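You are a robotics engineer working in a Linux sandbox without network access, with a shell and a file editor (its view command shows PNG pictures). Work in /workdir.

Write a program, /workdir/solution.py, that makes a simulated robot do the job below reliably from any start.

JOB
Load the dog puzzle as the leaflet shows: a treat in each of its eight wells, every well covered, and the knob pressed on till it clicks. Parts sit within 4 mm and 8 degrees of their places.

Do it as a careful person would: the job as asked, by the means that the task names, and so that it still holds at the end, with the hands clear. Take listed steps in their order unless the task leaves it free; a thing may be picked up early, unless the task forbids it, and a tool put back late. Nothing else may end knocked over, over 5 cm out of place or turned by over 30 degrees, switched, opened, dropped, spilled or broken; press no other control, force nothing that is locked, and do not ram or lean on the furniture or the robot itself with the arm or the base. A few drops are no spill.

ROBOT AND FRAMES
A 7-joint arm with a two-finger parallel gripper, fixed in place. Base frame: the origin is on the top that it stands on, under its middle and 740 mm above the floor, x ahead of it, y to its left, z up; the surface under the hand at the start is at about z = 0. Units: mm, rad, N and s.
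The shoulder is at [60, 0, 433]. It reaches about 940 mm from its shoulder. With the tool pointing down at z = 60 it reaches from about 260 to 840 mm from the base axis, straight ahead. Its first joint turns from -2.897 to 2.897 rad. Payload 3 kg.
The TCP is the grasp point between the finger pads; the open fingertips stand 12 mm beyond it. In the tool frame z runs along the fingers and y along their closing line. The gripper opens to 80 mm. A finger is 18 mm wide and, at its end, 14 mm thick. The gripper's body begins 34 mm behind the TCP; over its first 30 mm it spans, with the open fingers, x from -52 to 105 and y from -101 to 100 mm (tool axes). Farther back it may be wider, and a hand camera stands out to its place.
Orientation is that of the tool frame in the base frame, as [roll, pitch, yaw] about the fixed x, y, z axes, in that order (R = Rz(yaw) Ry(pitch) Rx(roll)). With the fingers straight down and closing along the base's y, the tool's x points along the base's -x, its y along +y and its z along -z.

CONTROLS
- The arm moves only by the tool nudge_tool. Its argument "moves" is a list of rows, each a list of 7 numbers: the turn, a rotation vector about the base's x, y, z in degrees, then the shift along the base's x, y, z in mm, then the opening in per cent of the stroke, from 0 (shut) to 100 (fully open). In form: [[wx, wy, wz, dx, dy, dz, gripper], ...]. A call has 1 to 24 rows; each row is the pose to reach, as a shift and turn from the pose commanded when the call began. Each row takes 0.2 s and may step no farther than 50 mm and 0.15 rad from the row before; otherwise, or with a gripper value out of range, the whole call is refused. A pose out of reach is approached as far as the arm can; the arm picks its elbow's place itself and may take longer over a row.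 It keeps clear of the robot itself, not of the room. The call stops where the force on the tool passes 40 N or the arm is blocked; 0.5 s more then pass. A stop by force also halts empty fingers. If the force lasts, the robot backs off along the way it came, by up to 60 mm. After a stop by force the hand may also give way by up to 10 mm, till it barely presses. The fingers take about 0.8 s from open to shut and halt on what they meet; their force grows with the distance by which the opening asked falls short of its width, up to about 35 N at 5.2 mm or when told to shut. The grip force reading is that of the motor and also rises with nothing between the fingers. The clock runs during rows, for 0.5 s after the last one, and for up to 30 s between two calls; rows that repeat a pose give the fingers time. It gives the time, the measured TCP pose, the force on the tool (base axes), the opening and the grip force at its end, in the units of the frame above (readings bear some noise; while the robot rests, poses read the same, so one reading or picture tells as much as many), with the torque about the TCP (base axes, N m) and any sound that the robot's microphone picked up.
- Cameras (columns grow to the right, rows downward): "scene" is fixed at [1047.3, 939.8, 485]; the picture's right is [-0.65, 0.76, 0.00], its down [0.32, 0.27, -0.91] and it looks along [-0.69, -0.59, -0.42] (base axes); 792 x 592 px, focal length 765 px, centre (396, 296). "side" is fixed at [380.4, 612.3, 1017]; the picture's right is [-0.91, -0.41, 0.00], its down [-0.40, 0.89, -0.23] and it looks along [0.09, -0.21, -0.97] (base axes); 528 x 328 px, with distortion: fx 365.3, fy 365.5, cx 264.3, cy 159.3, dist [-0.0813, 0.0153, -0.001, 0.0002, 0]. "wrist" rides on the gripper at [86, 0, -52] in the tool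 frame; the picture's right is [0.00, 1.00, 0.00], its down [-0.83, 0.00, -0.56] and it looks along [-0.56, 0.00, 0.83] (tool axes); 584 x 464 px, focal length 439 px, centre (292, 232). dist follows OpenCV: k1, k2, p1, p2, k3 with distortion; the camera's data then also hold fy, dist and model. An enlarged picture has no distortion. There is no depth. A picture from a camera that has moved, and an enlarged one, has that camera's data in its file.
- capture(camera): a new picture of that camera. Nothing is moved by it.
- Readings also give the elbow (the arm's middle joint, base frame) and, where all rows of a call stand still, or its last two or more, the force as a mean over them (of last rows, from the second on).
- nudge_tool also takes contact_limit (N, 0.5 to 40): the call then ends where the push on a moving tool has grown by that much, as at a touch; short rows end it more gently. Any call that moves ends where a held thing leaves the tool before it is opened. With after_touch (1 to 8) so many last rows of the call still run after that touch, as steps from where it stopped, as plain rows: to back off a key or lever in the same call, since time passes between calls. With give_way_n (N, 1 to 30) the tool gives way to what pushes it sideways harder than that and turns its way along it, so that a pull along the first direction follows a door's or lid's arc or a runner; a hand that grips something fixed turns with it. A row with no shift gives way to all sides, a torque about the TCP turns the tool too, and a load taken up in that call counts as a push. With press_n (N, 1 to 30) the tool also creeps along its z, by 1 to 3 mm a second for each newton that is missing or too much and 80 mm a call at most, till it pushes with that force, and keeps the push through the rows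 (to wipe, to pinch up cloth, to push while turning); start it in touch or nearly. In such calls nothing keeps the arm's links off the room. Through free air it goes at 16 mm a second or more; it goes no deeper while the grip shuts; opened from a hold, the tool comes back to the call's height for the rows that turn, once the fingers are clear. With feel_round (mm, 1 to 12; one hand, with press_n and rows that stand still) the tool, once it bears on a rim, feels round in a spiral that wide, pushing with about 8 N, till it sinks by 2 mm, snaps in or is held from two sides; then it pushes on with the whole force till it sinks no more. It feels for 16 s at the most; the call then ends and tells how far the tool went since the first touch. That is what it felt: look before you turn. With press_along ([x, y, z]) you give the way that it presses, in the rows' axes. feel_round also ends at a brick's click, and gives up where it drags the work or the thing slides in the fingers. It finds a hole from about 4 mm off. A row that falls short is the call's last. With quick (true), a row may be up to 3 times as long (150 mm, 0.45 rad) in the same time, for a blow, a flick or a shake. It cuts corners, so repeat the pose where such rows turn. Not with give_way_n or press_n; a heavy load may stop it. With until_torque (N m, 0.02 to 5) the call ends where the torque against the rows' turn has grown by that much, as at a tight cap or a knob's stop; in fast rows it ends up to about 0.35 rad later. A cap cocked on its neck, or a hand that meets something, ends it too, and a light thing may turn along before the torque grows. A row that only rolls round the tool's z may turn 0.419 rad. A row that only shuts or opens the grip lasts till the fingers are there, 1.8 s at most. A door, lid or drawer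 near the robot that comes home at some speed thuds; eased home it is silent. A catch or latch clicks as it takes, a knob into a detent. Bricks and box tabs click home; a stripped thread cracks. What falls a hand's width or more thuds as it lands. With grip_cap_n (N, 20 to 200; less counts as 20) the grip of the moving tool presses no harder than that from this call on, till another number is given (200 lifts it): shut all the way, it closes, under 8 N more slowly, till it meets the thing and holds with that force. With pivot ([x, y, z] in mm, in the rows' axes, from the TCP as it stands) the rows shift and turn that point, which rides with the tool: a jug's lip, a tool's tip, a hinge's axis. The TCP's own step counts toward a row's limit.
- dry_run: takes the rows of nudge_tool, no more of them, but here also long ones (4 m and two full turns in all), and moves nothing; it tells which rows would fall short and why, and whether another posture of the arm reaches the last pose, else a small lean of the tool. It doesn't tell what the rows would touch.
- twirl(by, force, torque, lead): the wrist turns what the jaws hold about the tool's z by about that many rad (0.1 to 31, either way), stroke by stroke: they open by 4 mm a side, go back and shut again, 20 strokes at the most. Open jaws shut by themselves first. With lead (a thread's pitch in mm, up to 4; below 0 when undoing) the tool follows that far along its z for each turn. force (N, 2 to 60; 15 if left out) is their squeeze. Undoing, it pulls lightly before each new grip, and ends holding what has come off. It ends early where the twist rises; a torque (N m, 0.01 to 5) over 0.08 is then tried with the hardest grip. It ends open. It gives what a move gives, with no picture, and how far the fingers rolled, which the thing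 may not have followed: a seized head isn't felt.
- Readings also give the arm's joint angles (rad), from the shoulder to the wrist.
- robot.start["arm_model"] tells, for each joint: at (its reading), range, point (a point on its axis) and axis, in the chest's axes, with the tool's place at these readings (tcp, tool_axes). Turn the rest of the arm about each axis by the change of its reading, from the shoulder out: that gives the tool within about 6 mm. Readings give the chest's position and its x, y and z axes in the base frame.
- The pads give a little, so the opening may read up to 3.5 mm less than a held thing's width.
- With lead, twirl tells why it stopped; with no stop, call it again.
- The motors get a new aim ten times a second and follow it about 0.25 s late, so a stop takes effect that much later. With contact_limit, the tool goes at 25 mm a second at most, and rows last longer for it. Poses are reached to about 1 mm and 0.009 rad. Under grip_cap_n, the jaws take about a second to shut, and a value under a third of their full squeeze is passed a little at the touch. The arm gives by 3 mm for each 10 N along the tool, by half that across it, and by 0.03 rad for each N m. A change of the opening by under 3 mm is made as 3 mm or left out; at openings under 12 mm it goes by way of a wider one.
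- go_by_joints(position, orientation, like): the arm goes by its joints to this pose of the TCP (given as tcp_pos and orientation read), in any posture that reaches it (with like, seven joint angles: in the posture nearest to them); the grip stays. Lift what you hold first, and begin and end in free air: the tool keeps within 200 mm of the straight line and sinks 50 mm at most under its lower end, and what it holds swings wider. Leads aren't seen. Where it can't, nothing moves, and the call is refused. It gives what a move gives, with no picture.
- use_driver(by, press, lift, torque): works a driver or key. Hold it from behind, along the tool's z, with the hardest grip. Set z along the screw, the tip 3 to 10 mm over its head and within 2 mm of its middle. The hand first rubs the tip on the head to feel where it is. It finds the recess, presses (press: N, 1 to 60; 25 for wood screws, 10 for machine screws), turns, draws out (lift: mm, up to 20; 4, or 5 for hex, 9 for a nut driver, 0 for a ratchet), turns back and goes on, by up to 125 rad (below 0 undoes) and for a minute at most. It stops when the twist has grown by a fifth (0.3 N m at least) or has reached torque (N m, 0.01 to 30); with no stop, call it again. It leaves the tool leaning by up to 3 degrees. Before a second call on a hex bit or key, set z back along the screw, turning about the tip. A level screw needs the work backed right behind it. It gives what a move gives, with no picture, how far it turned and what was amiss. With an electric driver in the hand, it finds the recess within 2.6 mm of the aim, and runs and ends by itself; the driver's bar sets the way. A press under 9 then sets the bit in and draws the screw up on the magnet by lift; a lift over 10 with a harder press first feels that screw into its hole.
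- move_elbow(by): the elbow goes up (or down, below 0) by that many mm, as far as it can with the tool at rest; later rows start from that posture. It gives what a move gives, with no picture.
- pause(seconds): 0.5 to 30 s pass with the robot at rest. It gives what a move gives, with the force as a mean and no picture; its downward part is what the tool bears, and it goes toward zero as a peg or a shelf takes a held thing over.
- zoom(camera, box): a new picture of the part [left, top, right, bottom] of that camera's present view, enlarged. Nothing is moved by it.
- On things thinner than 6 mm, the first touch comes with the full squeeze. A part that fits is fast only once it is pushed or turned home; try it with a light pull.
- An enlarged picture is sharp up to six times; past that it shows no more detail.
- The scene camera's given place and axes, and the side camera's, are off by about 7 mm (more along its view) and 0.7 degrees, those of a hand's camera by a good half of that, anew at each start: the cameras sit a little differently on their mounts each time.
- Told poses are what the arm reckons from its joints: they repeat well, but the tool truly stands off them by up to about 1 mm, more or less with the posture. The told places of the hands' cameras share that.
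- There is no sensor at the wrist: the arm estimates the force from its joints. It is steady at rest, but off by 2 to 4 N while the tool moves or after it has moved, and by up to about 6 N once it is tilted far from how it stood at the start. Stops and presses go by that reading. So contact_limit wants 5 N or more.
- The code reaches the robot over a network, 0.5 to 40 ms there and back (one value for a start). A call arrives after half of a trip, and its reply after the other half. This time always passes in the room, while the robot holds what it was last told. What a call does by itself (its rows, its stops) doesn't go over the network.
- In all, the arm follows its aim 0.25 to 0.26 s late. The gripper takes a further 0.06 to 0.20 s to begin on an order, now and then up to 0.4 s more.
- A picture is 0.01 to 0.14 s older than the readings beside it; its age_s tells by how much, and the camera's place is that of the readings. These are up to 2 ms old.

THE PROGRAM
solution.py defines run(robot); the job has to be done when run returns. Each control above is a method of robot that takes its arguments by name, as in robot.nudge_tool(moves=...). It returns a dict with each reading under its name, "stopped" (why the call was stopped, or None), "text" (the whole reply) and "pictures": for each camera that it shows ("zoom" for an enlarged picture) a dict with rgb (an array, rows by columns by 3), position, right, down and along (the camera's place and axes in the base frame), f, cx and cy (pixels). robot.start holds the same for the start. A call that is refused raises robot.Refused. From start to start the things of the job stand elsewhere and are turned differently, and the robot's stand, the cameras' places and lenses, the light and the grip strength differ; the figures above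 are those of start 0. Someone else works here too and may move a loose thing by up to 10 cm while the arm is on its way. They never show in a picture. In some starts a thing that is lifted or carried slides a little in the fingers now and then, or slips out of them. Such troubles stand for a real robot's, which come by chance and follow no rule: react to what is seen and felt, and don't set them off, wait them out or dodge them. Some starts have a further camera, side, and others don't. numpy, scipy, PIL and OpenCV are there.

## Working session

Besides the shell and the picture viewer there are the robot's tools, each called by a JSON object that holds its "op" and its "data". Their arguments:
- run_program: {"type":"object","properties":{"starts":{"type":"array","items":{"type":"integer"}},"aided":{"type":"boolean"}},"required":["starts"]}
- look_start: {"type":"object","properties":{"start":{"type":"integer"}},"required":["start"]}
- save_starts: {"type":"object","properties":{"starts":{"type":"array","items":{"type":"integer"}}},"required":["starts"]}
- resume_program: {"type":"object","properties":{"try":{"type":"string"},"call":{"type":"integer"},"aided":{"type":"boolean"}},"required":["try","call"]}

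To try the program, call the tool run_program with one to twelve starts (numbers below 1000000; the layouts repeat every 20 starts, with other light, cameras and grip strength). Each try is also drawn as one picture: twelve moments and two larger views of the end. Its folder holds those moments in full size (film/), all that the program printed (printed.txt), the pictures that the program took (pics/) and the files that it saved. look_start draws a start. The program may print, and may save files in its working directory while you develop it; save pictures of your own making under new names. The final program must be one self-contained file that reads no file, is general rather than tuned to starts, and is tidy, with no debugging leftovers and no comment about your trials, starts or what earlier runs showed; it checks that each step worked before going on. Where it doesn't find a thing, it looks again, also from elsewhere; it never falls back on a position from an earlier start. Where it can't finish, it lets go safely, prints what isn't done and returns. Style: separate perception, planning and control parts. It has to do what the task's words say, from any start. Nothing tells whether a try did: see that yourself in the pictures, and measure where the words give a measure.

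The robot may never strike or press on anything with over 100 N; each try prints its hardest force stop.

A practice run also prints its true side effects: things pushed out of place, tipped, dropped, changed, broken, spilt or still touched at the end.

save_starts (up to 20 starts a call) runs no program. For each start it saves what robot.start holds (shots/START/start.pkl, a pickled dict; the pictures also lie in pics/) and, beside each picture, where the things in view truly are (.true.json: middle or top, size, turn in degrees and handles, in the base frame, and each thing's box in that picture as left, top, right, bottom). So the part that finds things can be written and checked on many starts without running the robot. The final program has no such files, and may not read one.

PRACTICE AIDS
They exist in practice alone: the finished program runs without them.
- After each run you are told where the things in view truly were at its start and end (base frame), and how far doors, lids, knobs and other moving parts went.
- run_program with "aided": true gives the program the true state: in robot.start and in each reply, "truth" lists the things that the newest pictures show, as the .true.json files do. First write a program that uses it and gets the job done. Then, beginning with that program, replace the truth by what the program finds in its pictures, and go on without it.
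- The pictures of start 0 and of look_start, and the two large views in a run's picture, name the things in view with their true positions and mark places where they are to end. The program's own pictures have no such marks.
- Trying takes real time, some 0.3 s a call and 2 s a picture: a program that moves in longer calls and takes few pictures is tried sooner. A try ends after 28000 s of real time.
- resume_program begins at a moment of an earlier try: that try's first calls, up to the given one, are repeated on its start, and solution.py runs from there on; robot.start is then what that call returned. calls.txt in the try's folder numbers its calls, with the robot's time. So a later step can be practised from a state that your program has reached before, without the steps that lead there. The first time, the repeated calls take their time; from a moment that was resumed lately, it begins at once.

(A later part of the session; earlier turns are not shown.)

```bash
cd /workdir && ls && ls dev dev/src && wc -l dev/src/*.py && cat dev/src/a_geometry.py dev/src/b_models.py
```

```text
dev
pics
runs
shots
solution.py
start0
dev:
arm0.py
ba0.py
build.py
col.py
crop.py
dims.py
ed.py
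ev.sh
fk.py
grip2.py
grip3.py
grip_exp.py
he0.npy
img
lg.py
meas.py
mini.py
mont.py
o2.py
o3.py
off.py
ortho.py
show.py
src
src_v1
src_v2
src_v3
stats.py
sum.py
sv.py
t1.py
t2.py
t_cal.py
t_col.py
t_fing.py
t_fing2.py
t_flip.py
t_held.py
t_puz.py
t_seat.py
t_survey.py

dev/src:
a_geometry.py
b_models.py
c_perception.py
d_planning.py
e_control.py
f_task.py
z_dev.py
z_drop.py
  137 dev/src/a_geometry.py
  199 dev/src/b_models.py
  643 dev/src/c_perception.py
  379 dev/src/d_planning.py
  139 dev/src/e_control.py
  371 dev/src/f_task.py
   40 dev/src/z_dev.py
   38 dev/src/z_drop.py
 1946 total
"""Loads the dog treat puzzle in the leaflet's order.

Treats go into the eight wells, then come the two sliders, the stop block, the three cups, the
bone and the knob. Everything is found with the wrist camera by fitting shape models to edges.
Lengths are in mm, and poses are 4 x 4 matrices in the robot's base frame.
"""
import copy
import functools
import itertools
from dataclasses import dataclass, field, replace

import cv2
import numpy as np
from scipy import interpolate, ndimage
from scipy.spatial.transform import Rotation

# ======================================================================================
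# Geometry
# ======================================================================================

IDENTITY = np.eye(4)
UP = np.array([0.0, 0.0, 1.0])


def pose(rotation=IDENTITY[:3, :3], position=(0, 0, 0)):
    result = np.eye(4)
    result[:3, :3], result[:3, 3] = rotation, position
    return result


def shift(x=0.0, y=0.0, z=0.0):
    return pose(position=(x, y, z))


def turn(axis, degrees):
    first, second = {"x": (1, 2), "y": (2, 0), "z": (0, 1)}[axis]
    result = np.eye(4)
    result[first, first] = result[second, second] = np.cos(np.radians(degrees))
    result[second, first] = np.sin(np.radians(degrees))
    result[first, second] = -result[second, first]
    return result


def twist(vector):
    """The pose of a six-vector: a shift, then a rotation vector."""
    return pose(Rotation.from_rotvec(vector[3:]).as_matrix(), vector[:3])


def inverse(frame):
    return np.linalg.inv(frame)


def apply(frame, points):
    return np.asarray(points, float) @ frame[:3, :3].T + frame[:3, 3]


def unit(vectors):
    return vectors / np.maximum(np.linalg.norm(vectors, axis=-1, keepdims=True), 1e-9)


def rotation_between(first, second):
    return Rotation.from_matrix(second[:3, :3] @ first[:3, :3].T).as_rotvec()


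def between(first, second, share):
    rotation = Rotation.from_rotvec(share * rotation_between(first, second)).as_matrix()
    return pose(rotation @ first[:3, :3], first[:3, 3] + share * (second - first)[:3, 3])


def distance(first, second):
    return float(np.linalg.norm(first[:3, 3] - second[:3, 3]))


def tilt(frame):
    """Degrees between a frame's z axis and the vertical."""
    return float(np.degrees(np.arccos(np.clip(frame[2, 2], -1, 1))))


def heading(frame):
    return float(np.degrees(np.arctan2(frame[1, 0], frame[0, 0])))


def corners(x, y, z):
    return np.array(list(itertools.product(x, y, z)), float)


def circle(radius, count, x=0.0, y=0.0):
    angle = np.linspace(0, 2 * np.pi, count, endpoint=False)
    return np.column_stack([x + radius * np.cos(angle), y + radius * np.sin(angle)])


def lathe(profile, count=28):
    """The vertices of a round body with this (radius, height) profile."""
    return np.vstack([np.column_stack([circle(r, count), np.full(count, z)]) for r, z in profile])


def peg(radius, bottom, top, fillet):
    return lathe([(radius, bottom), (radius, top - fillet),
                  (radius - 0.3 * fillet, top - 0.3 * fillet), (radius - fillet, top)])


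def slab(half_x, half_y, bottom, top, radius, chamfer=0.6):
    """The vertices of a box with round corners and broken edges."""
    post = lathe([(radius - chamfer, bottom), (radius, bottom + chamfer),
                  (radius, top - chamfer), (radius - chamfer, top)], 12)
    x, y = half_x - radius, half_y - radius
    return np.vstack([post + place for place in corners((-x, x), (-y, y), (0,))])


def prism(polygon, bottom, top):
    return np.array([(x, y, z) for x, y in polygon for z in (bottom, top)], float)


def rim(polygon, step, wall=0.0):
    """Rows of point, direction and wall height along a polygon with its material on the right."""
    polygon = np.column_stack([polygon, np.zeros(len(polygon))])
    rows = []
    for start, end in zip(polygon, np.roll(polygon, -1, axis=0)):
        count = max(1, round(np.linalg.norm(end - start) / step))
        for share in (np.arange(count) + 0.5) / count:
            rows.append([*(start + share * (end - start)), *unit(end - start), wall])
    return np.array(rows)


def rectangle(half_x, half_y):
    return np.array([(-1, -1), (1, -1), (1, 1), (-1, 1)]) * (half_x, half_y)


def ramp(values, zero, one):
    """A soft threshold that goes from 0 at one value to 1 at the other."""
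    return np.clip((values - zero) / (one - zero), 0, 1)


def disc(radius):
    return cv2.getStructuringElement(cv2.MORPH_ELLIPSE, (2 * radius + 1, 2 * radius + 1))


# ======================================================================================
# Models of the puzzle and of the robot
# ======================================================================================

@dataclass(frozen=True)
class Colour:
    """Ranges of hue (degrees), saturation and brightness, the mat's brightness being about 1."""
    hue: tuple = (-180, 180)
    saturation: tuple = (-1, 2)
    brightness: tuple = (0, 9)
    chroma: tuple = (-1, 9)     # saturation times brightness


@dataclass(frozen=True)
class Grip:
    """A place for the fingers on a part's z axis."""
    headings: tuple             # closing directions in degrees; none if the place is round
    width: float
    floor: float                # the fingertips stay above this height of the part
    spare: float = 3.0          # how much higher it can still be held
    play: float = 0.0           # how far off the axis it can be held
    cost: float = 0.0

    @property
    def height(self):
        """Where the middle of the pads then is."""
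        return self.floor + TIP_LENGTH - PAD_MIDDLE


@dataclass(eq=False)
class Shape:
    """A kind of thing. Its frame has z up and, for a loose part, lies in the underside."""
    name: str
    solids: list                # convex pieces, as vertices
    colour: Colour
    symmetry: float = 0.0       # the least turn about z that changes nothing; 0 if it is round
    likeness: float = 0.0       # the least turn about z that keeps its footprint nearly the same
    count: int = 1
    grips: tuple = ()
    entry: float = 0.0          # the height over its place at which it is just free of the puzzle
    sunk: float = 0.0           # how much of its height the puzzle hides when it is in place
    rims: np.ndarray = None     # edges to fit in place of the silhouette
    unseen: float = -np.inf     # its outline below this height isn't fitted

    def __post_init__(self):
        self.vertices = np.vstack(self.solids)
        self.height = self.vertices[:, 2].max()
        self.radius = np.linalg.norm(self.vertices[:, :2], axis=1).max()
        self.middle = np.array([0.0, 0.0, (self.height + self.vertices[:, 2].min()) / 2])

    @property
    def reversible(self):
        """Whether it is the same upside down."""
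        return self.name in ("treat", "bone")

    def seated(self):
        """What shows of the part when it is in its place."""
        solids = [np.maximum(solid, (-np.inf, -np.inf, self.sunk))
                  for solid in self.solids if solid[:, 2].max() > self.sunk]
        return replace(self, solids=solids, unseen=self.sunk + 1 if self.sunk else -np.inf)


@dataclass(eq=False)
class Thing:
    shape: Shape
    frame: np.ndarray
    score: float = 0.0          # the share of its edges that the pictures bear out

    @property
    def middle(self):
        return apply(self.frame, self.shape.middle)

    @property
    def solids(self):
        return [apply(self.frame, solid) for solid in self.shape.solids]


MAT_TOP = 8.0
MAT_COLOUR = Colour((232, 290), (0.1, 0.4), (0.25, 9))
MAT_BALANCE = np.array([0.96, 0.91, 1.13])

# The puzzle's frame lies in its top face, with x to the right and y up as the leaflet draws it.
PUZZLE_THICKNESS = 26.0
PUZZLE_TOP = MAT_TOP + PUZZLE_THICKNESS
WELL_RADIUS, WELL_DEPTH = 14.0, 20.0
TRACK_Y, TRACK_HEIGHT, SLIDE = -60.0, 9.5, 53.2
RING_HEIGHT = 6.5
BONE_WELLS = [(-101.0, 40.0), (-27.0, 40.0)]
CUP_WELLS = [(36.0, 66.0), (97.0, 66.0), (66.5, 8.0)]
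TRACK_WELLS = [(-52.8, TRACK_Y), (0.0, TRACK_Y), (52.8, TRACK_Y)]
WELLS = BONE_WELLS + TRACK_WELLS + CUP_WELLS
POST, POST_SHOULDER, POST_TOP = (-64.0, 40.0), 15.0, 26.0

RAILS_AND_POST = [prism(rectangle(84.5, 6) + (0, TRACK_Y - 23.5), 0, TRACK_HEIGHT),
                  prism(rectangle(84.5, 6) + (0, TRACK_Y + 23.5), 0, TRACK_HEIGHT),
                  prism(circle(6.5, 12, *POST), 0, POST_TOP)]
PUZZLE = Shape(
    "puzzle",
    [prism(rectangle(132, 100), -PUZZLE_THICKNESS, 0),
     prism(rectangle(84.5, 29.5) + (0, TRACK_Y), 0, TRACK_HEIGHT), *RAILS_AND_POST]
    + [prism(circle(28, 24, *well), 0, RING_HEIGHT) for well in CUP_WELLS],
    Colour((165, 197), (0.2, 2)), symmetry=360, likeness=180,
    rims=np.vstack([rim(rectangle(131.8, 99.8)[::-1], 4, wall=24)]
                   + [rim(circle(WELL_RADIUS, 32, *well), 3) for well in WELLS]))

TREAT = Shape(
    "treat", [lathe([(6.9, 0), (8.25, 1.5), (8.25, 14.5), (6.9, 16)])],
    Colour((-45, 26), (0.14, 2), (0.02, 9), (-1, 0.58)), count=8, grips=(Grip((), 16.6, 5.5),))

SLIDER = Shape(
    "slider", [slab(25, 23, 0, 4.4, 2.8), slab(25, 17.2, 3, 11, 1.2), slab(7, 11, 9, 27, 2.5)],
    Colour((14, 37), (0.3, 2), (0.2, 9)), symmetry=180, likeness=90, count=2,
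    grips=(Grip((0, 180), 14, 13, 6, play=6), Grip((90, 270), 22, 13, 6, play=3, cost=1)),
    entry=TRACK_HEIGHT, sunk=7.0)

BLOCK = Shape(
    "stop block", [slab(25.8, 22.8, 0, 16, 2.8), peg(9, 14, 32, 2.7)],
    Colour((-14, 10), (0.26, 2), (0.15, 9)), symmetry=180, likeness=90,
    grips=(Grip((), 18, 18, 5),), entry=11.0, sunk=8.5)

CUP = Shape(
    "cup", [lathe([(23.6, 0), (23.6, 14), (22.5, 18), (20.4, 23), (17.7, 26), (12, 29)]),
            peg(10.5, 25, 44, 2.9)],
    Colour((37, 64), (0.4, 2), (0.15, 9)), count=3, grips=(Grip((), 21, 32, 3.5),),
    entry=RING_HEIGHT, sunk=4.5)

BONE_LOBE = np.array([(56.5, 0), (60, 5.2), (61.3, 11.2), (60, 17.2), (56.4, 22.4), (51.2, 25.8),
                      (45, 26.9), (39, 25.4), (33, 21), (22, 15), (22, -2), (50, -2)])
BONE = Shape(
    "bone", [prism(rectangle(26, 15), 0, 14)]
    + [prism(BONE_LOBE * mirror, 0, 14) for mirror in rectangle(1, 1)],
    Colour(saturation=(-1, 0.115), brightness=(0.45, 9)), symmetry=180, likeness=180,
    grips=(Grip((90, 270), 30, 3, 4, play=8),), entry=POST_TOP)

KNOB = Shape(
    "knob", [np.vstack([lathe([(11.1, 0)]), peg(11.8, 0.7, 17.2, 2.7)])],
    Colour((208, 238), (0.33, 2), (0.12, 9)), grips=(Grip((), 23.6, 3.5, 5),),
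    entry=POST_TOP - POST_SHOULDER)

PARTS = (CUP, BLOCK, SLIDER, BONE, KNOB, TREAT)


@dataclass(eq=False)
class Place:
    """Where a part belongs in the puzzle's frame. It is lowered short of there by its slide."""
    name: str
    shape: Shape
    position: tuple
    slide: float = 0.0

    def frame(self, puzzle):
        return puzzle.frame @ shift(*self.position)


PLACES = ([Place(f"treat {number}", TREAT, (*well, -WELL_DEPTH))
           for number, well in enumerate(WELLS, 1)]
          + [Place("left slider", SLIDER, (-SLIDE, TRACK_Y, 0), -SLIDE),
             Place("right slider", SLIDER, (SLIDE, TRACK_Y, 0), SLIDE),
             Place("stop block", BLOCK, (0, TRACK_Y, 0))]
          + [Place(f"cup {number}", CUP, (*well, 0)) for number, well in enumerate(CUP_WELLS, 1)]
          + [Place("bone", BONE, (*POST, 0)), Place("knob", KNOB, (*POST, POST_SHOULDER))])

SHOULDER = np.array([60.0, 0.0, 433.0])
UPPER_ARM, FOREARM, FOREARM_SKEW = 326.6, 392.8, 12.1
WRIST_OFFSET, WRIST_TO_TCP = 88.0, 207.0
WRIST_RADIUS, WRIST_SIDES = 60.0, (-55.0, 125.0)    # its housing stands out to the arm's left
LEAST_BEND = -29.0                          # of the hand against the forearm, in degrees
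LEAST_STRETCH, MOST_STRETCH = 212.0, 718.0  # from the shoulder to the wrist
LEAST_ROLL, MOST_ROLL = -105.0, 195.0
STAND = Thing(Shape("stand", [corners((-210, 146), (-135, 213), (0, 100)),
                              prism(circle(85, 16, 60, 0), 0, 520),
                              prism(circle(45, 16, -165, 165), 0, 1000)], Colour()), IDENTITY)
CAMERA_MOUNT = pose(np.column_stack([(0, 1, 0), (-0.8273, 0, -0.5618), (-0.5618, 0, 0.8273)]),
                    (86.4, 0, -52))
FULL_OPENING = 80.0
TIP_LENGTH, TIP_HALF_WIDTH, TIP_THICKNESS, PAD_MIDDLE = 12.0, 9.0, 14.0, 3.0
HAND_BODY = [((-22, 22), (-101, 101), (-60, -34)), ((-32, 32), (-104, 104), (-110, -60)),
             ((-52, -28), (-17, 17), (-84, -47)), ((80, 98), (-14, 14), (-75, -45)),
             ((30, 110), (-14, 14), (-100, -62)), ((-48, 48), (-88, 55), (-150, -110)),
             ((-55, 55), (-55, 55), (-260, -150))]


def finger_boxes(opening):
    """The x, y and z ranges of the fingers' pieces in the tool frame."""
    pieces = [(5.5, (0, TIP_THICKNESS), (9, TIP_LENGTH)),
              (TIP_HALF_WIDTH, (0, TIP_THICKNESS), (-6, 9.3)),
              (10.5, (5, 19), (-15, -6)), (10.5, (10, 26), (-34, -15))]
    return [((-half, half), tuple(side * (opening / 2 + y) for y in across), along)
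            for side in (-1, 1) for half, across, along in pieces]


def finger_marks(opening):
    """Edges of the finger pads that the wrist camera sees: their backs and their ends."""
    rims = [(TIP_HALF_WIDTH, side * (opening / 2 + y), z, 0, along_y, 1 - along_y, 0)
            for side in (-1, 1) for share in np.linspace(0, 1, 6)
            for y, z, along_y in ((9.15, 9 * share - 3, 0), (1.5 + 6 * share, 9.05, 1))]
    return Shape("fingers", [np.zeros((1, 3))], Colour(), rims=np.array(rims))
```

```bash
cd /workdir && cat dev/src/c_perception.py
```

```text
# ======================================================================================
# Perception
# ======================================================================================

PUZZLE_SEEN, PART_SEEN = 0.55, 0.5  # the least scores at which a fit is believed


@dataclass
class Camera:
    """What all pictures of one camera share: how it sits on its mount, and its colour cast."""
    correction: np.ndarray = field(default_factory=IDENTITY.copy)
    gains: np.ndarray = field(default_factory=lambda: np.full(3, 1 / 160))


class View:
    """A picture with its camera's pose and the tool's. Solids that block it are masked."""

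    def __init__(self, picture, camera, tool=IDENTITY, opening=0.0):
        axes = np.column_stack([picture["right"], picture["down"], picture["along"]])
        self.told = pose(Rotation.from_matrix(axes).as_matrix(), picture["position"])
        self.camera, self.tool, self.opening = camera, tool, opening
        self.focal = picture["f"]
        self.centre = np.array([picture["cx"], picture["cy"]]) - 0.5
        self.smooth = cv2.GaussianBlur(picture["rgb"].astype(np.float32), (0, 0), 0.8)
        self.matches = {}
        self.blockers, self.free = [], self.mask(())

    def mask(self, blockers):
        """1 where the picture shows the scene, 0 at its border and on these solids."""
        blocked = np.ones(self.smooth.shape[:2], np.uint8)
        blocked[1:-1, 1:-1] = 0
        for solid in blockers:
            outline = cv2.convexHull(self.project(solid).round().astype(np.int32))
            cv2.fillConvexPoly(blocked, outline, 1)
        return 1 - cv2.dilate(blocked, disc(3)).astype(np.float32)

    def from_tool(self):
        """The same picture in the tool's frame."""
        view = copy.copy(self)
        view.told, view.tool = inverse(self.tool) @ self.told, IDENTITY
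        return view

    def behind(self, blockers):
        """The same picture with other solids masked."""
        view = copy.copy(self)
        view.blockers, view.free = list(blockers), self.mask(blockers)
        return view

    @property
    def fingers(self):
        return [apply(self.tool, corners(*box)) for box in finger_boxes(self.opening)]

    @property
    def frame(self):
        return self.told @ self.camera.correction

    def local(self, points):
        frame = self.frame
        return (points - frame[:3, 3]) @ frame[:3, :3]

    def project(self, points):
        local = self.local(points)
        return local[..., :2] / np.maximum(local[..., 2:], 1.0) * self.focal + self.centre

    def rays(self, pixels):
        flat = (pixels - self.centre) / self.focal
        return np.column_stack([flat, np.ones(len(flat))]) @ self.frame[:3, :3].T

    def on_level(self, pixels, height):
        """Where the rays through these pixels meet a level plane."""
        eye, rays = self.frame[:3, 3], self.rays(pixels)
        return eye + rays * (height - eye[2]) / np.minimum(rays[:, 2:], -1e-3)

    def match(self, colour):
        """How well each pixel has this colour, from 0 to 1."""
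        key = colour, tuple(self.camera.gains)
        if key not in self.matches:
            balanced = (self.smooth * self.camera.gains).astype(np.float32)
            balanced = np.where(self.smooth > 248, balanced.max(axis=2, keepdims=True), balanced)
            hue, saturation, brightness = cv2.split(cv2.cvtColor(balanced, cv2.COLOR_RGB2HSV))
            middle, half = np.mean(colour.hue), np.ptp(colour.hue) / 2
            result = ramp(abs((hue - middle + 180) % 360 - 180), half + 4, half - 4)
            for values, (low, high) in ((saturation, colour.saturation),
                                        (brightness, colour.brightness),
                                        (saturation * brightness, colour.chroma)):
                result = result * ramp(values, low - 0.03, low + 0.03)
                result = result * ramp(values, high + 0.03, high - 0.03)
            self.matches[key] = result.astype(np.float32)
        return self.matches[key]


def sample(image, pixels):
    """An image's values at a table of pixels, and zero outside it."""
    return cv2.remap(image, pixels.astype(np.float32), None, cv2.INTER_LINEAR)


def balance_colours(camera, views):
    """Sets a camera's gains so that the mat shows its known colour."""
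    for colour in (Colour((222, 315), (0.08, 0.4), (0.3, 9)), MAT_COLOUR):
        pixels = np.vstack([view.smooth[view.match(colour) > 0.9] for view in views])
        pixels = pixels[pixels.max(axis=1) < 250]
        if len(pixels) > 1000:
            level = pixels.mean(axis=1, keepdims=True)
            camera.gains = MAT_BALANCE / np.median(pixels / level, axis=0) / np.median(level)


class Relief:
    """A height map of the table, in cells of 1 mm."""
    SIZE = 1300

    def __init__(self, centre, heights=None):
        self.centre = np.round(centre[:2])
        self.origin = self.centre - self.SIZE // 2
        self.heights = np.zeros((self.SIZE,) * 2, np.float32) if heights is None else heights

    def cells(self, points):
        return np.clip(np.rint(points[..., :2] - self.origin).astype(np.int32), 0, self.SIZE - 1)

    def at(self, points):
        cells = self.cells(points)
        return self.heights[cells[..., 1], cells[..., 0]]

    def adding(self, things):
        heights = self.heights.copy()
        for thing in things:
            normal = thing.frame[:3, 2] if tilt(thing.frame) < 20 else UP
            for solid in thing.solids:
                outline = cv2.convexHull(self.cells(solid))
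                x, y, width, depth = cv2.boundingRect(outline)
                inside = cv2.fillConvexPoly(np.zeros((depth, width), np.uint8), outline - (x, y), 1)
                rows, columns = np.ogrid[y:y + depth, x:x + width]
                top = ((solid @ normal).max() - normal[0] * (columns + self.origin[0])
                       - normal[1] * (rows + self.origin[1])) / normal[2]
                window = heights[y:y + depth, x:x + width]
                window[:] = np.maximum(window, inside * top)
        return Relief(self.centre, heights)

    def depth(self, points):
        """How far the deepest of these points lies under the surface."""
        return float((self.at(points) - points[..., 2]).max())

    def joined(self, other):
        return Relief(self.centre, np.maximum(self.heights, other.heights))

    def widened(self, margin):
        return Relief(self.centre, cv2.dilate(self.heights, disc(margin)))

    def hides(self, points, eye):
        walk = points[:, None] + unit(eye - points)[:, None] * np.arange(5, 90, 3)[:, None]
        return (self.at(walk) > walk[..., 2] + 1.5).any(axis=1)

    def grid(self, centre, half, cell):
        """The surface's points in a square about a centre."""
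        steps = np.arange(-half, half + 1, cell, dtype=float)
        flat = np.stack(np.meshgrid(centre[0] + steps, centre[1] + steps), axis=-1)
        return np.dstack([flat, self.at(flat)])


def side_normals(directions):
    return unit(np.column_stack([directions[:, 1], -directions[:, 0]]))


def rim_edges(thing, view):
    """Points on a thing's rims, their outward normals in the picture, and how far out along
    these the foot of the wall under them shows."""
    places, ways, walls = np.hsplit(thing.shape.rims, (3, 6))
    pixels, ahead, feet = (view.project(apply(thing.frame, places + offset))
                           for offset in (0, ways, -walls * UP))
    normals = side_normals(ahead - pixels)
    return apply(thing.frame, places), normals, np.maximum(((feet - pixels) * normals).sum(axis=1), 0)


def outline_edges(thing, view):
    """The same for the outline of a thing's solids."""
    hulls = []
    for solid in thing.solids:
        pixels = view.project(solid)
        loop = cv2.convexHull(pixels.astype(np.float32), returnPoints=False)[:, 0]
        loop = np.append(loop, loop[0])
        hulls.append((solid[loop], pixels[loop], side_normals(np.diff(pixels[loop], axis=0))))
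    points, normals = [], []
    for hull in hulls:
        vertices, pixels, sides = hull
        run = np.append(0, np.cumsum(np.linalg.norm(np.diff(pixels, axis=0), axis=1)))
        count = int(np.clip(run[-1] / 3, 16, 120))
        place = np.interp((np.arange(count) + 0.5) / count * run[-1], run, np.arange(len(run)))
        side = np.minimum(place.astype(int), len(sides) - 1)
        along = vertices[side] + (place - side)[:, None] * np.diff(vertices, axis=0)[side]
        beyond = view.project(along) + 0.7 * sides[side]
        outer = apply(inverse(thing.frame), along)[:, 2] > thing.shape.unseen
        for _, other, other_sides in (each for each in hulls if each is not hull):
            outer &= (beyond @ other_sides.T > (other[:-1] * other_sides).sum(axis=1)).any(axis=1)
        points.append(along[outer])
        normals.append(sides[side][outer])
    return np.vstack(points), np.vstack(normals), np.zeros(sum(map(len, points)))


@dataclass
class Edges:
    """Model edges in one view, and how far off the picture shows them."""
    points: np.ndarray
    normals: np.ndarray
    offsets: np.ndarray         # pixels, along the normals
    strengths: np.ndarray       # from 0 to 1
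    scale: np.ndarray           # pixels per mm


def measure_edges(thing, view, reach, relief):
    """Looks across each visible model edge, as far as reach, for the edge in the picture.

    Of a wall that shows as a narrow strip, either its top or its foot may be what is found.
    """
    by_outline = thing.shape.rims is None
    if by_outline and view.local(thing.middle)[2] < 30:
        return None
    points, normals, feet = (outline_edges if by_outline else rim_edges)(thing, view)
    pixels, depth = view.project(points), view.local(points)[:, 2]
    seen = (depth > 30) & (sample(view.free, pixels[None])[0] > 0.99)
    if relief is not None:
        seen &= ~relief.hides(points, view.frame[:3, 3])
    if seen.sum() < 6:
        return None
    points, normals, pixels, feet = points[seen], normals[seen], pixels[seen], feet[seen]
    scale = view.focal / depth[seen]
    span = np.clip(reach * scale, 2.5, 60)[:, None]
    feet = (feet * (feet < np.minimum(12 * scale, 50)))[:, None]
    steps = np.arange(-np.ceil(span.max()) - 3, np.ceil((span + feet).max()) + 4)
    lines = pixels[:, None] + steps[:, None] * normals[:, None]
    colours, inside = sample(view.smooth, lines), sample(view.match(thing.shape.colour), lines)
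    contrast = np.linalg.norm(colours[:, 4:-2] - colours[:, 2:-4], axis=2)
    contrast /= colours.mean(axis=(1, 2))[:, None] + 30
    strength = ramp(contrast, 0.02, 0.1) * (sample(view.free, lines)[:, 3:-3] > 0.99)
    if by_outline:
        inner = np.maximum(inside[:, :-6], inside[:, 1:-5])
        strength *= 0.1 + 0.9 * ramp(inner - inside[:, 6:], 0.0, 0.6)
    offsets = steps[3:-3] - feet * (steps[3:-3] > feet / 2)
    merit = strength * np.sqrt(contrast) * np.maximum(1 - 0.5 * (offsets / span) ** 2, 0)
    if not by_outline:
        merit *= 0.2 + 0.8 * inside[:, 1:-5]
    merit[:, 1:-1] *= contrast[:, 1:-1] >= np.maximum(contrast[:, :-2], contrast[:, 2:])
    rows, best = np.arange(len(points)), 1 + merit[:, 1:-1].argmax(axis=1)
    before, peak, after = (contrast[rows, best + k] for k in (-1, 0, 1))
    fine = np.clip((after - before) / np.maximum(4 * peak - 2 * (before + after), 1e-6), -1, 1)
    found = strength[rows, best] * (merit[rows, best] > 0)
    return Edges(points, normals, offsets[rows, best] + fine, found, scale)


def agreement(thing, views, relief=None):
    """The share of a thing's visible edges that the pictures show where the model has them."""
    found = [measure_edges(thing, view, 1.0, relief) for view in views]
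    marks = [edges.strengths * np.exp(-0.5 * (edges.offsets ** 2 / (1 + (0.45 * edges.scale) ** 2)))
             for edges in found if edges]
    return float(np.concatenate(marks).sum() / (sum(map(len, marks)) + 5)) if marks else 0.0


def edge_equations(thing, view, reach, relief=None):
    """Weighted equations that tie edge offsets to a twist of the thing and one of the camera."""
    edges = measure_edges(thing, view, reach, relief)
    if edges is None:
        return np.zeros((0, 13))
    local = view.local(edges.points)
    inward = -(edges.normals * local[:, :2]).sum(axis=1) / local[:, 2]
    own = np.column_stack([edges.normals, inward]) * edges.scale[:, None]
    world = own @ view.frame[:3, :3].T
    noise = 0.5 ** 2 + (0.2 * edges.scale) ** 2
    tolerance = noise + (0.3 * reach * edges.scale) ** 2
    weights = edges.strengths / noise / (1 + edges.offsets ** 2 / tolerance)
    weights *= min(1.0, 15 / len(weights))  # neighbouring edge points err alike
    return np.column_stack([world, np.cross(edges.points - thing.middle, world),
                            -own, -np.cross(local, own), edges.offsets]) * np.sqrt(weights)[:, None]


def solve_step(equations, slack, so_far):
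    """The least-squares step, held back so that the steps so far stay within the slack."""
    rows, offsets = equations[:, :len(slack)], equations[:, -1]
    return np.linalg.solve(rows.T @ rows + np.diag(slack ** -2.0),
                           rows.T @ offsets - so_far / slack ** 2)


def in_radians(slack):
    return np.array([*slack[:3], *np.radians(slack[3:])])


def moved(thing, step):
    about = shift(*thing.middle)
    return Thing(thing.shape, about @ twist(step) @ inverse(about) @ thing.frame)


def fit(thing, views, slack, reach=6.0, relief=None):
    """Moves a thing until its edges lie on those of the pictures.

    slack tells how far it may be off: along x, y and z (mm) and about these axes (degrees).
    """
    total = np.zeros(6)
    for span in np.append(np.geomspace(reach, 1.0, 6), 1.0):
        equations = np.vstack([edge_equations(thing, view, span, relief) for view in views])
        step = solve_step(equations, in_radians(slack), total)
        thing, total = moved(thing, step), total + step
    thing.score = agreement(thing, views, relief)
    return thing


def calibrate(camera, puzzle, views):
    """Finds how the wrist camera truly sits, from views of the puzzle and of the fingers."""
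    slack = np.append(in_radians((10, 10, 0.1, 0.5, 0.5, 5)), in_radians((4, 4, 7, 0.6, 0.6, 0.6)))
    total = np.zeros(12)
    puzzle = Thing(PUZZLE, shift(*puzzle.frame[:2, 3], PUZZLE_TOP) @ turn("z", heading(puzzle.frame)))
    fingers = [(Thing(finger_marks(view.opening), view.tool), view.behind(())) for view in views]
    for with_fingers, reach in ((False, 14), (False, 5), (True, 3.5), (True, 2)):
        for span in np.geomspace(reach, 1.0, 6):
            equations = [edge_equations(puzzle, view, span + with_fingers) for view in views]
            if with_fingers:
                equations += [edge_equations(marks, view, span) * (np.arange(13) >= 6) * 3
                              for marks, view in fingers]
            step = solve_step(np.vstack(equations), slack, total)
            puzzle, total = moved(puzzle, step[:6]), total + step
< truncated lines 317-361 >
...id[:, :2] / cell + half).astype(np.int32)
        cv2.fillConvexPoly(inside, cv2.convexHull(cells), 1)
    around = cv2.dilate(inside, disc(6)) - cv2.dilate(inside, disc(2))
    return (inside / inside.sum() - around / around.sum()).astype(np.float32)


def colour_spots(shape, views, ground, centre, half):
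    """Yields point and yaw wherever the colours look like this shape, best first."""
    cell = 2
    points = ground.grid(centre, half, cell)
    level = PUZZLE_THICKNESS if shape is PUZZLE else 0.4 * shape.height
    colours = colour_map(views, shape.colour, points + level * UP)
    yaws = np.arange(0, max(shape.likeness, 1), min(30, 600 / shape.radius))
    votes = np.array([cv2.filter2D(colours, -1, footprint_filter(shape, yaw, cell)) for yaw in yaws])
    best = votes.max(axis=0)
    peaks = np.argwhere((best == ndimage.maximum_filter(best, int(shape.radius / cell) + 5))
                        & (best > 0.15))
    for row, column in sorted(peaks, key=lambda peak: -best[tuple(peak)])[:shape.count + 6]:
        yield points[row, column], yaws[votes[:, row, column].argmax()]


def resting(shape, attitude, point):
    """A part in this attitude, with its middle over a point and its lowest point at its height."""
    frame = attitude @ shift(*-shape.middle)
    return Thing(shape, shift(*(point - apply(frame, shape.vertices)[:, 2].min() * UP)) @ frame)


def attitudes(shape, yaw):
    """The ways in which a thing that looks turned by yaw is likely to lie."""
    if shape.symmetry:
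        return [turn("z", yaw + extra) for extra in np.arange(0, shape.symmetry, shape.likeness)]
    lying = [turn("z", angle) @ turn("y", 90) for angle in range(0, 180, 45)]
    return [IDENTITY] + (lying if shape is TREAT else [])


def best_fit(guesses, views, reach, relief):
    fits = [fit(guess, views, (8, 8, 5, 6, 6, 12), reach, relief) for guess in guesses]
    return max(fits, key=lambda thing: thing.score - 0.0003 * tilt(thing.frame))


def settled(part):
    """The part with the measuring noise taken out of a small tilt, and right side up if alike."""
    frame = part.frame
    if part.shape.reversible and tilt(frame) > 90:
        frame = frame @ shift(z=part.shape.height) @ turn("x", 180)
    if tilt(frame) < (8 if part.shape.radius < 15 else 2):
        frame = shift(*part.middle) @ turn("z", heading(frame)) @ shift(*-part.shape.middle)
    return Thing(part.shape, frame, part.score)


def overlap(first, second):
    """Whether two things would take up the same room."""
    inside = apply(inverse(second.frame), first.middle) - second.shape.middle
    return bool((abs(inside) < np.ptp(second.shape.vertices, axis=0) / 2 + (2, 2, 12)).all())


def find_parts(shape, views, ground, centre, half, known=()):
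    """Parts of this shape near a centre that aren't among the known things, best first."""
    found = []
    for point, yaw in colour_spots(shape, views, ground, centre, half):
        guesses = [resting(shape, attitude, point) for attitude in attitudes(shape, yaw)]
        if not any(overlap(guesses[0], other) for other in known):
            found.append(best_fit(guesses, views, 7, ground))
    parts = []
    for thing in sorted(found, key=lambda thing: -thing.score):
        if not any(overlap(thing, other) for other in [*known, *parts]):
            parts.append(thing)
    return parts


def stereo_points(left, right):
    """Points on textured surfaces, from two views that lie side by side."""
    base = right.frame[:3, 3] - left.frame[:3, 3]
    down = unit(np.cross(left.frame[:3, 2], base))
    axes = np.column_stack([unit(base), down, np.cross(unit(base), down)])
    height, width = left.free.shape
    margin = 128
    pixels = np.stack(np.meshgrid(np.arange(-margin, width), np.arange(height)), axis=-1)
    rays = np.dstack([(pixels - left.centre) / left.focal, np.ones(pixels.shape[:2])]) @ axes.T
    maps = [view.project(view.frame[:3, 3] + 1000 * rays) for view in (left, right)]
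    images = [sample(view.smooth, at).astype(np.uint8) for view, at in zip((left, right), maps)]
    matcher = cv2.StereoSGBM_create(0, margin, 5, P1=600, P2=4800, disp12MaxDiff=1,
                                    uniquenessRatio=15, speckleWindowSize=150, speckleRange=1)
    disparity = matcher.compute(*images) / 16
    grey = images[0].mean(axis=2, dtype=np.float32)
    across, upright = (cv2.blur(abs(cv2.Sobel(grey, -1, *order, scale=1 / 8)), (5, 5))
                       for order in ((1, 0), (0, 1)))
    partner = sample(sample(right.free, maps[1]),
                     pixels + np.dstack([margin - disparity, 0 * disparity]))
    good = (disparity > 10) & (across > np.maximum(1.5, 0.6 * upright))
    good &= sample(left.free, maps[0]) * partner > 0.99
    depth = left.focal * np.linalg.norm(base) / disparity[good]
    return left.frame[:3, 3] + rays[good] * depth[:, None]


def find_clutter(pairs, known):
    """A relief of the large things that stand on the table besides those in the known relief."""
    cell = 5
    points = np.vstack([stereo_points(*pair) for pair in pairs])
    points = points[(points[:, 2] > 14) & (points[:, 2] > known.widened(10).at(points) + 14)]
    index = (known.cells(points) // cell)[:, ::-1].T
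    heights, counts = np.zeros((2, Relief.SIZE // cell, Relief.SIZE // cell), np.float32)
    np.maximum.at(heights, tuple(index), points[:, 2])
    np.add.at(counts, tuple(index), 1)
    heights *= counts >= 4
    closed = cv2.morphologyEx(heights, cv2.MORPH_CLOSE, disc(2))
    labels, _ = ndimage.label(cv2.morphologyEx(closed, cv2.MORPH_OPEN, disc(1)) > 0)
    smooth, clutter = cv2.medianBlur(closed, 3), np.zeros_like(heights)
    for label in np.flatnonzero(np.bincount(labels.ravel()) * cell ** 2 > 50 ** 2)[1:]:
        measured = (labels == label) & (heights > 0) & (smooth > 0)
        surface = interpolate.griddata(np.argwhere(measured), smooth[measured],
                                       tuple(np.indices(heights.shape)), fill_value=0)
        solid = cv2.morphologyEx((surface > 0).astype(np.uint8), cv2.MORPH_OPEN, disc(4))
        if solid.sum() * cell ** 2 > 65 ** 2:
            clutter = np.maximum(clutter, surface * solid)
    return Relief(known.centre, np.kron(clutter, np.ones((cell, cell))).astype(np.float32))


def holds_treat(views, well):
    """Whether a treat shows down in the well whose mouth has this frame, and none beside it."""
    def share(radii, height):
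        points = apply(well, lathe([(radius, height) for radius in radii], 24))[None]
        return colour_map(views, TREAT.colour, points).mean()

    note("well", round(share((2, 5, 7, 9), -4), 2), round(share((19, 22), 0), 2)) if len(views) < 3 else None  #dev
    return share((2, 5, 7, 9), -4) > 0.08 and share((19, 22), 0) < 0.06


def in_track(part, puzzle):
    """Whether a part is a slider that sits down between the rails."""
    local = shift(y=-TRACK_Y) @ inverse(puzzle.frame) @ part.frame
    return bool(part.shape.name == SLIDER.name and tilt(local) < 4
                and (abs(local[:3, 3]) < (SLIDE + 3, 3, 2.5)).all())


def refit_held(held, view):
    """The part in the fingers as a picture shows it, in the tool's frame.

    One picture tells little of how far off a small part is, so that rests on how it can slide.
    """
    views, sinking = [view.from_tool()], unit(-view.tool[2, :3] * (1, 0, 1))
    spin = {BLOCK: 3, SLIDER: 2}.get(held.shape, 1)
    play = 0.3 if held.shape is TREAT else 1.0
    steady = fit(held, views, (1.5 * play, 0.3, 0.7 * play, 0.2, 0.4, spin), 3)
    pivot = shift(z=PAD_MIDDLE)
    slid = [shift(*down * sinking) @ pivot @ turn("y", angle) @ inverse(pivot) @ held.frame
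            for down in (0, 3.5, 7) for angle in (0, -15, 15)]
    fits = [fit(Thing(held.shape, frame), views, (3 * play, 0.4, 3 * play, 1, 8, 2 * spin), 5)
            for frame in slid]
    best = max([steady, *fits], key=lambda thing: thing.score + 0.13 * (thing is steady))
    note("held", best, held, round(steady.score, 2), round(max(f.score for f in fits), 2), "SLID" * (best is not steady))  #dev
    return best


class Scene:
    """All that is known about the table. Until it is surveyed, all of it counts as tall clutter."""

    def __init__(self, mat):
        self.mat = mat
        self.puzzle = None
        self.clutter = Relief(mat.middle)
        self.clutter.heights += 250
        self.loose = []
        self.filled = set()
        self.failed_grasps = []

    def placed(self):
        return [Thing(place.shape, place.frame(self.puzzle)) for place in PLACES
                if place in self.filled and place.shape is not TREAT]

    def ground(self):
        """The surfaces that parts can lie on."""
        slab = Thing(replace(PUZZLE, solids=PUZZLE.solids[:1]), self.puzzle.frame)
        return Relief(self.mat.middle).adding([self.mat, slab])

    def relief(self, without=None):
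        """Everything but the clutter and one loose part."""
        things = [STAND, self.mat, *([self.puzzle, *self.placed()] if self.puzzle else [])]
        return Relief(self.mat.middle).adding(
            things + [part for part in self.loose if part is not without])

    def spare_parts(self, shape):
        return [part for part in self.loose if part.shape.name == shape.name]

    def wanted(self, shape):
        """How many parts of this shape have yet to be put in."""
        return sum(place.shape is shape and place not in self.filled for place in PLACES)

    def fitted_puzzle(self, guess, views, slack, reach):
        covers = [solid for place in self.filled if place.shape is not TREAT
                  for solid in Thing(place.shape, place.frame(guess)).solids]
        covers += [solid for part in self.loose for solid in part.solids]
        covers += [apply(guess.frame, solid) for solid in RAILS_AND_POST]
        return fit(guess, [view.behind(view.blockers + covers) for view in views], slack, reach)

    def follow_puzzle(self, views):
        """Follows the puzzle where it has been nudged; False if the views don't show it there."""
        seen = self.fitted_puzzle(self.puzzle, views, (2, 2, 0.4, 0.1, 0.1, 0.7), 5)
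        note("puzzle", seen, self.puzzle)  #dev
        if seen.score > PUZZLE_SEEN:
            self.puzzle = seen
        return seen.score > PUZZLE_SEEN

    def locate_puzzle(self, views, least=PUZZLE_SEEN):
        """Searches the views for the puzzle; False if they don't show it."""
        bare = Relief(self.mat.middle).adding([self.mat])
        spots = itertools.islice(colour_spots(PUZZLE, views, bare, self.mat.middle, 400), 2)
        guesses = [Thing(PUZZLE, shift(*point[:2], PUZZLE_TOP) @ attitude)
                   for point, yaw in spots for attitude in attitudes(PUZZLE, yaw)]
        if self.filled:
            guesses = [guess for guess in [self.puzzle, *guesses]
                       if guess.frame[:3, 0] @ self.puzzle.frame[:3, 0] > 0]
        fits = [self.fitted_puzzle(guess, views, (10, 10, 0.5, 0.3, 0.3, 5), 14) for guess in guesses]
        best = max(fits, key=lambda thing: thing.score, default=None)
        note("located", best, self.puzzle)  #dev
        if best is None or best.score < least:
            return False
        self.puzzle = best
        return True

    def seated_part(self, place, views):
        """The part at its place or on its slide toward it, as the views show it, or None."""
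        goal, shape = place.frame(self.puzzle), place.shape.seated()
        others = [thing for thing in self.placed() if distance(thing.frame, goal) > 1]
        relief = Relief(self.mat.middle).adding(others)
        shares = np.linspace(0, 1, 6) if place.slide else [0]
        fits = [fit(Thing(shape, goal @ shift(x=-share * place.slide)), views, (3, 3, 0.4, 2, 2, 4),
                    6, relief) for share in shares]
        best = max(fits, key=lambda thing: thing.score)
        note("seated " + place.name, best, Thing(shape, goal)) if best.score > 0.3 or len(views) < 3 else None  #dev
        return best if best.score > PART_SEEN else None

    def is_filled(self, place, views):
        if place.shape is TREAT:
            return holds_treat(views, place.frame(self.puzzle) @ shift(z=WELL_DEPTH))
        part = self.seated_part(place, views)
        if part is None:
            return False
        error = inverse(place.frame(self.puzzle)) @ part.frame
        turned = abs(heading(error)) if place.shape.symmetry else 0
        return bool(np.linalg.norm(error[:2, 3]) < (1.8 if place.slide else 3.2)
                    and abs(error[2, 3]) < 2.5 and tilt(error) < 5 and turned < 6)

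    def check_places(self, views):
        """Tells anew which places are filled. A treat that is down in its well stays there."""
        self.filled = {place for place in PLACES
                       if place.shape is TREAT and place in self.filled
                       or self.is_filled(place, views)}

    def find_loose(self, views):
        """Finds the parts that have yet to be put in."""
        halfway = [self.seated_part(place, views) for place in PLACES
                   if place.slide and place not in self.filled]
        self.loose = [part for part in halfway if part and in_track(part, self.puzzle)][:1]
        sunken = [Thing(TREAT, place.frame(self.puzzle) @ shift(z=-7)) for place in self.filled
                  if place.shape is TREAT]
        for shape in PARTS:
            lacking = self.wanted(shape) - len(self.spare_parts(shape))
            if lacking > 0:
                found = find_parts(shape, views, self.ground(), self.mat.middle, 500,
                                   self.placed() + sunken + self.loose)
                note("found " + shape.name, *[f"{p.middle.round()} t{tilt(p.frame):.0f} {p.score:.2f};" for p in found[:lacking + 1]])  #dev
                self.loose += [settled(part) for part in found[:lacking] if part.score > PART_SEEN]

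    def refit_loose(self, part, views):
        """The part as close views show it, or None if it isn't there any more."""
        relief, shape = self.relief(without=part), part.shape
        foot = np.append(part.middle[:2], self.ground().at(part.middle))
        level, free = [], [part]
        if not in_track(part, self.puzzle):
            level = [resting(shape, attitude, foot)
                     for attitude in attitudes(shape, heading(part.frame))]
            free += [Thing(shape, part.frame @ turn("z", 90))] * (shape.likeness == 90)
        level = [fit(guess, views, (4, 4, 0.6, 0.4, 0.4, 15), 6, relief) for guess in level]
        free = [fit(guess, views, (4, 4, 1.5, 5, 5, 10), 6, relief) for guess in free]
        best = max(level + free, key=lambda thing: thing.score + 0.07 * (thing in level))
        note("part", best, part, [round(f.score, 2) for f in level], [round(f.score, 2) for f in free])  #dev
        if min(best.score, agreement(best, views[-1:], relief) + 0.25) < PART_SEEN:
            return None
        self.loose[self.loose.index(part)] = best = settled(best)
        return best
```

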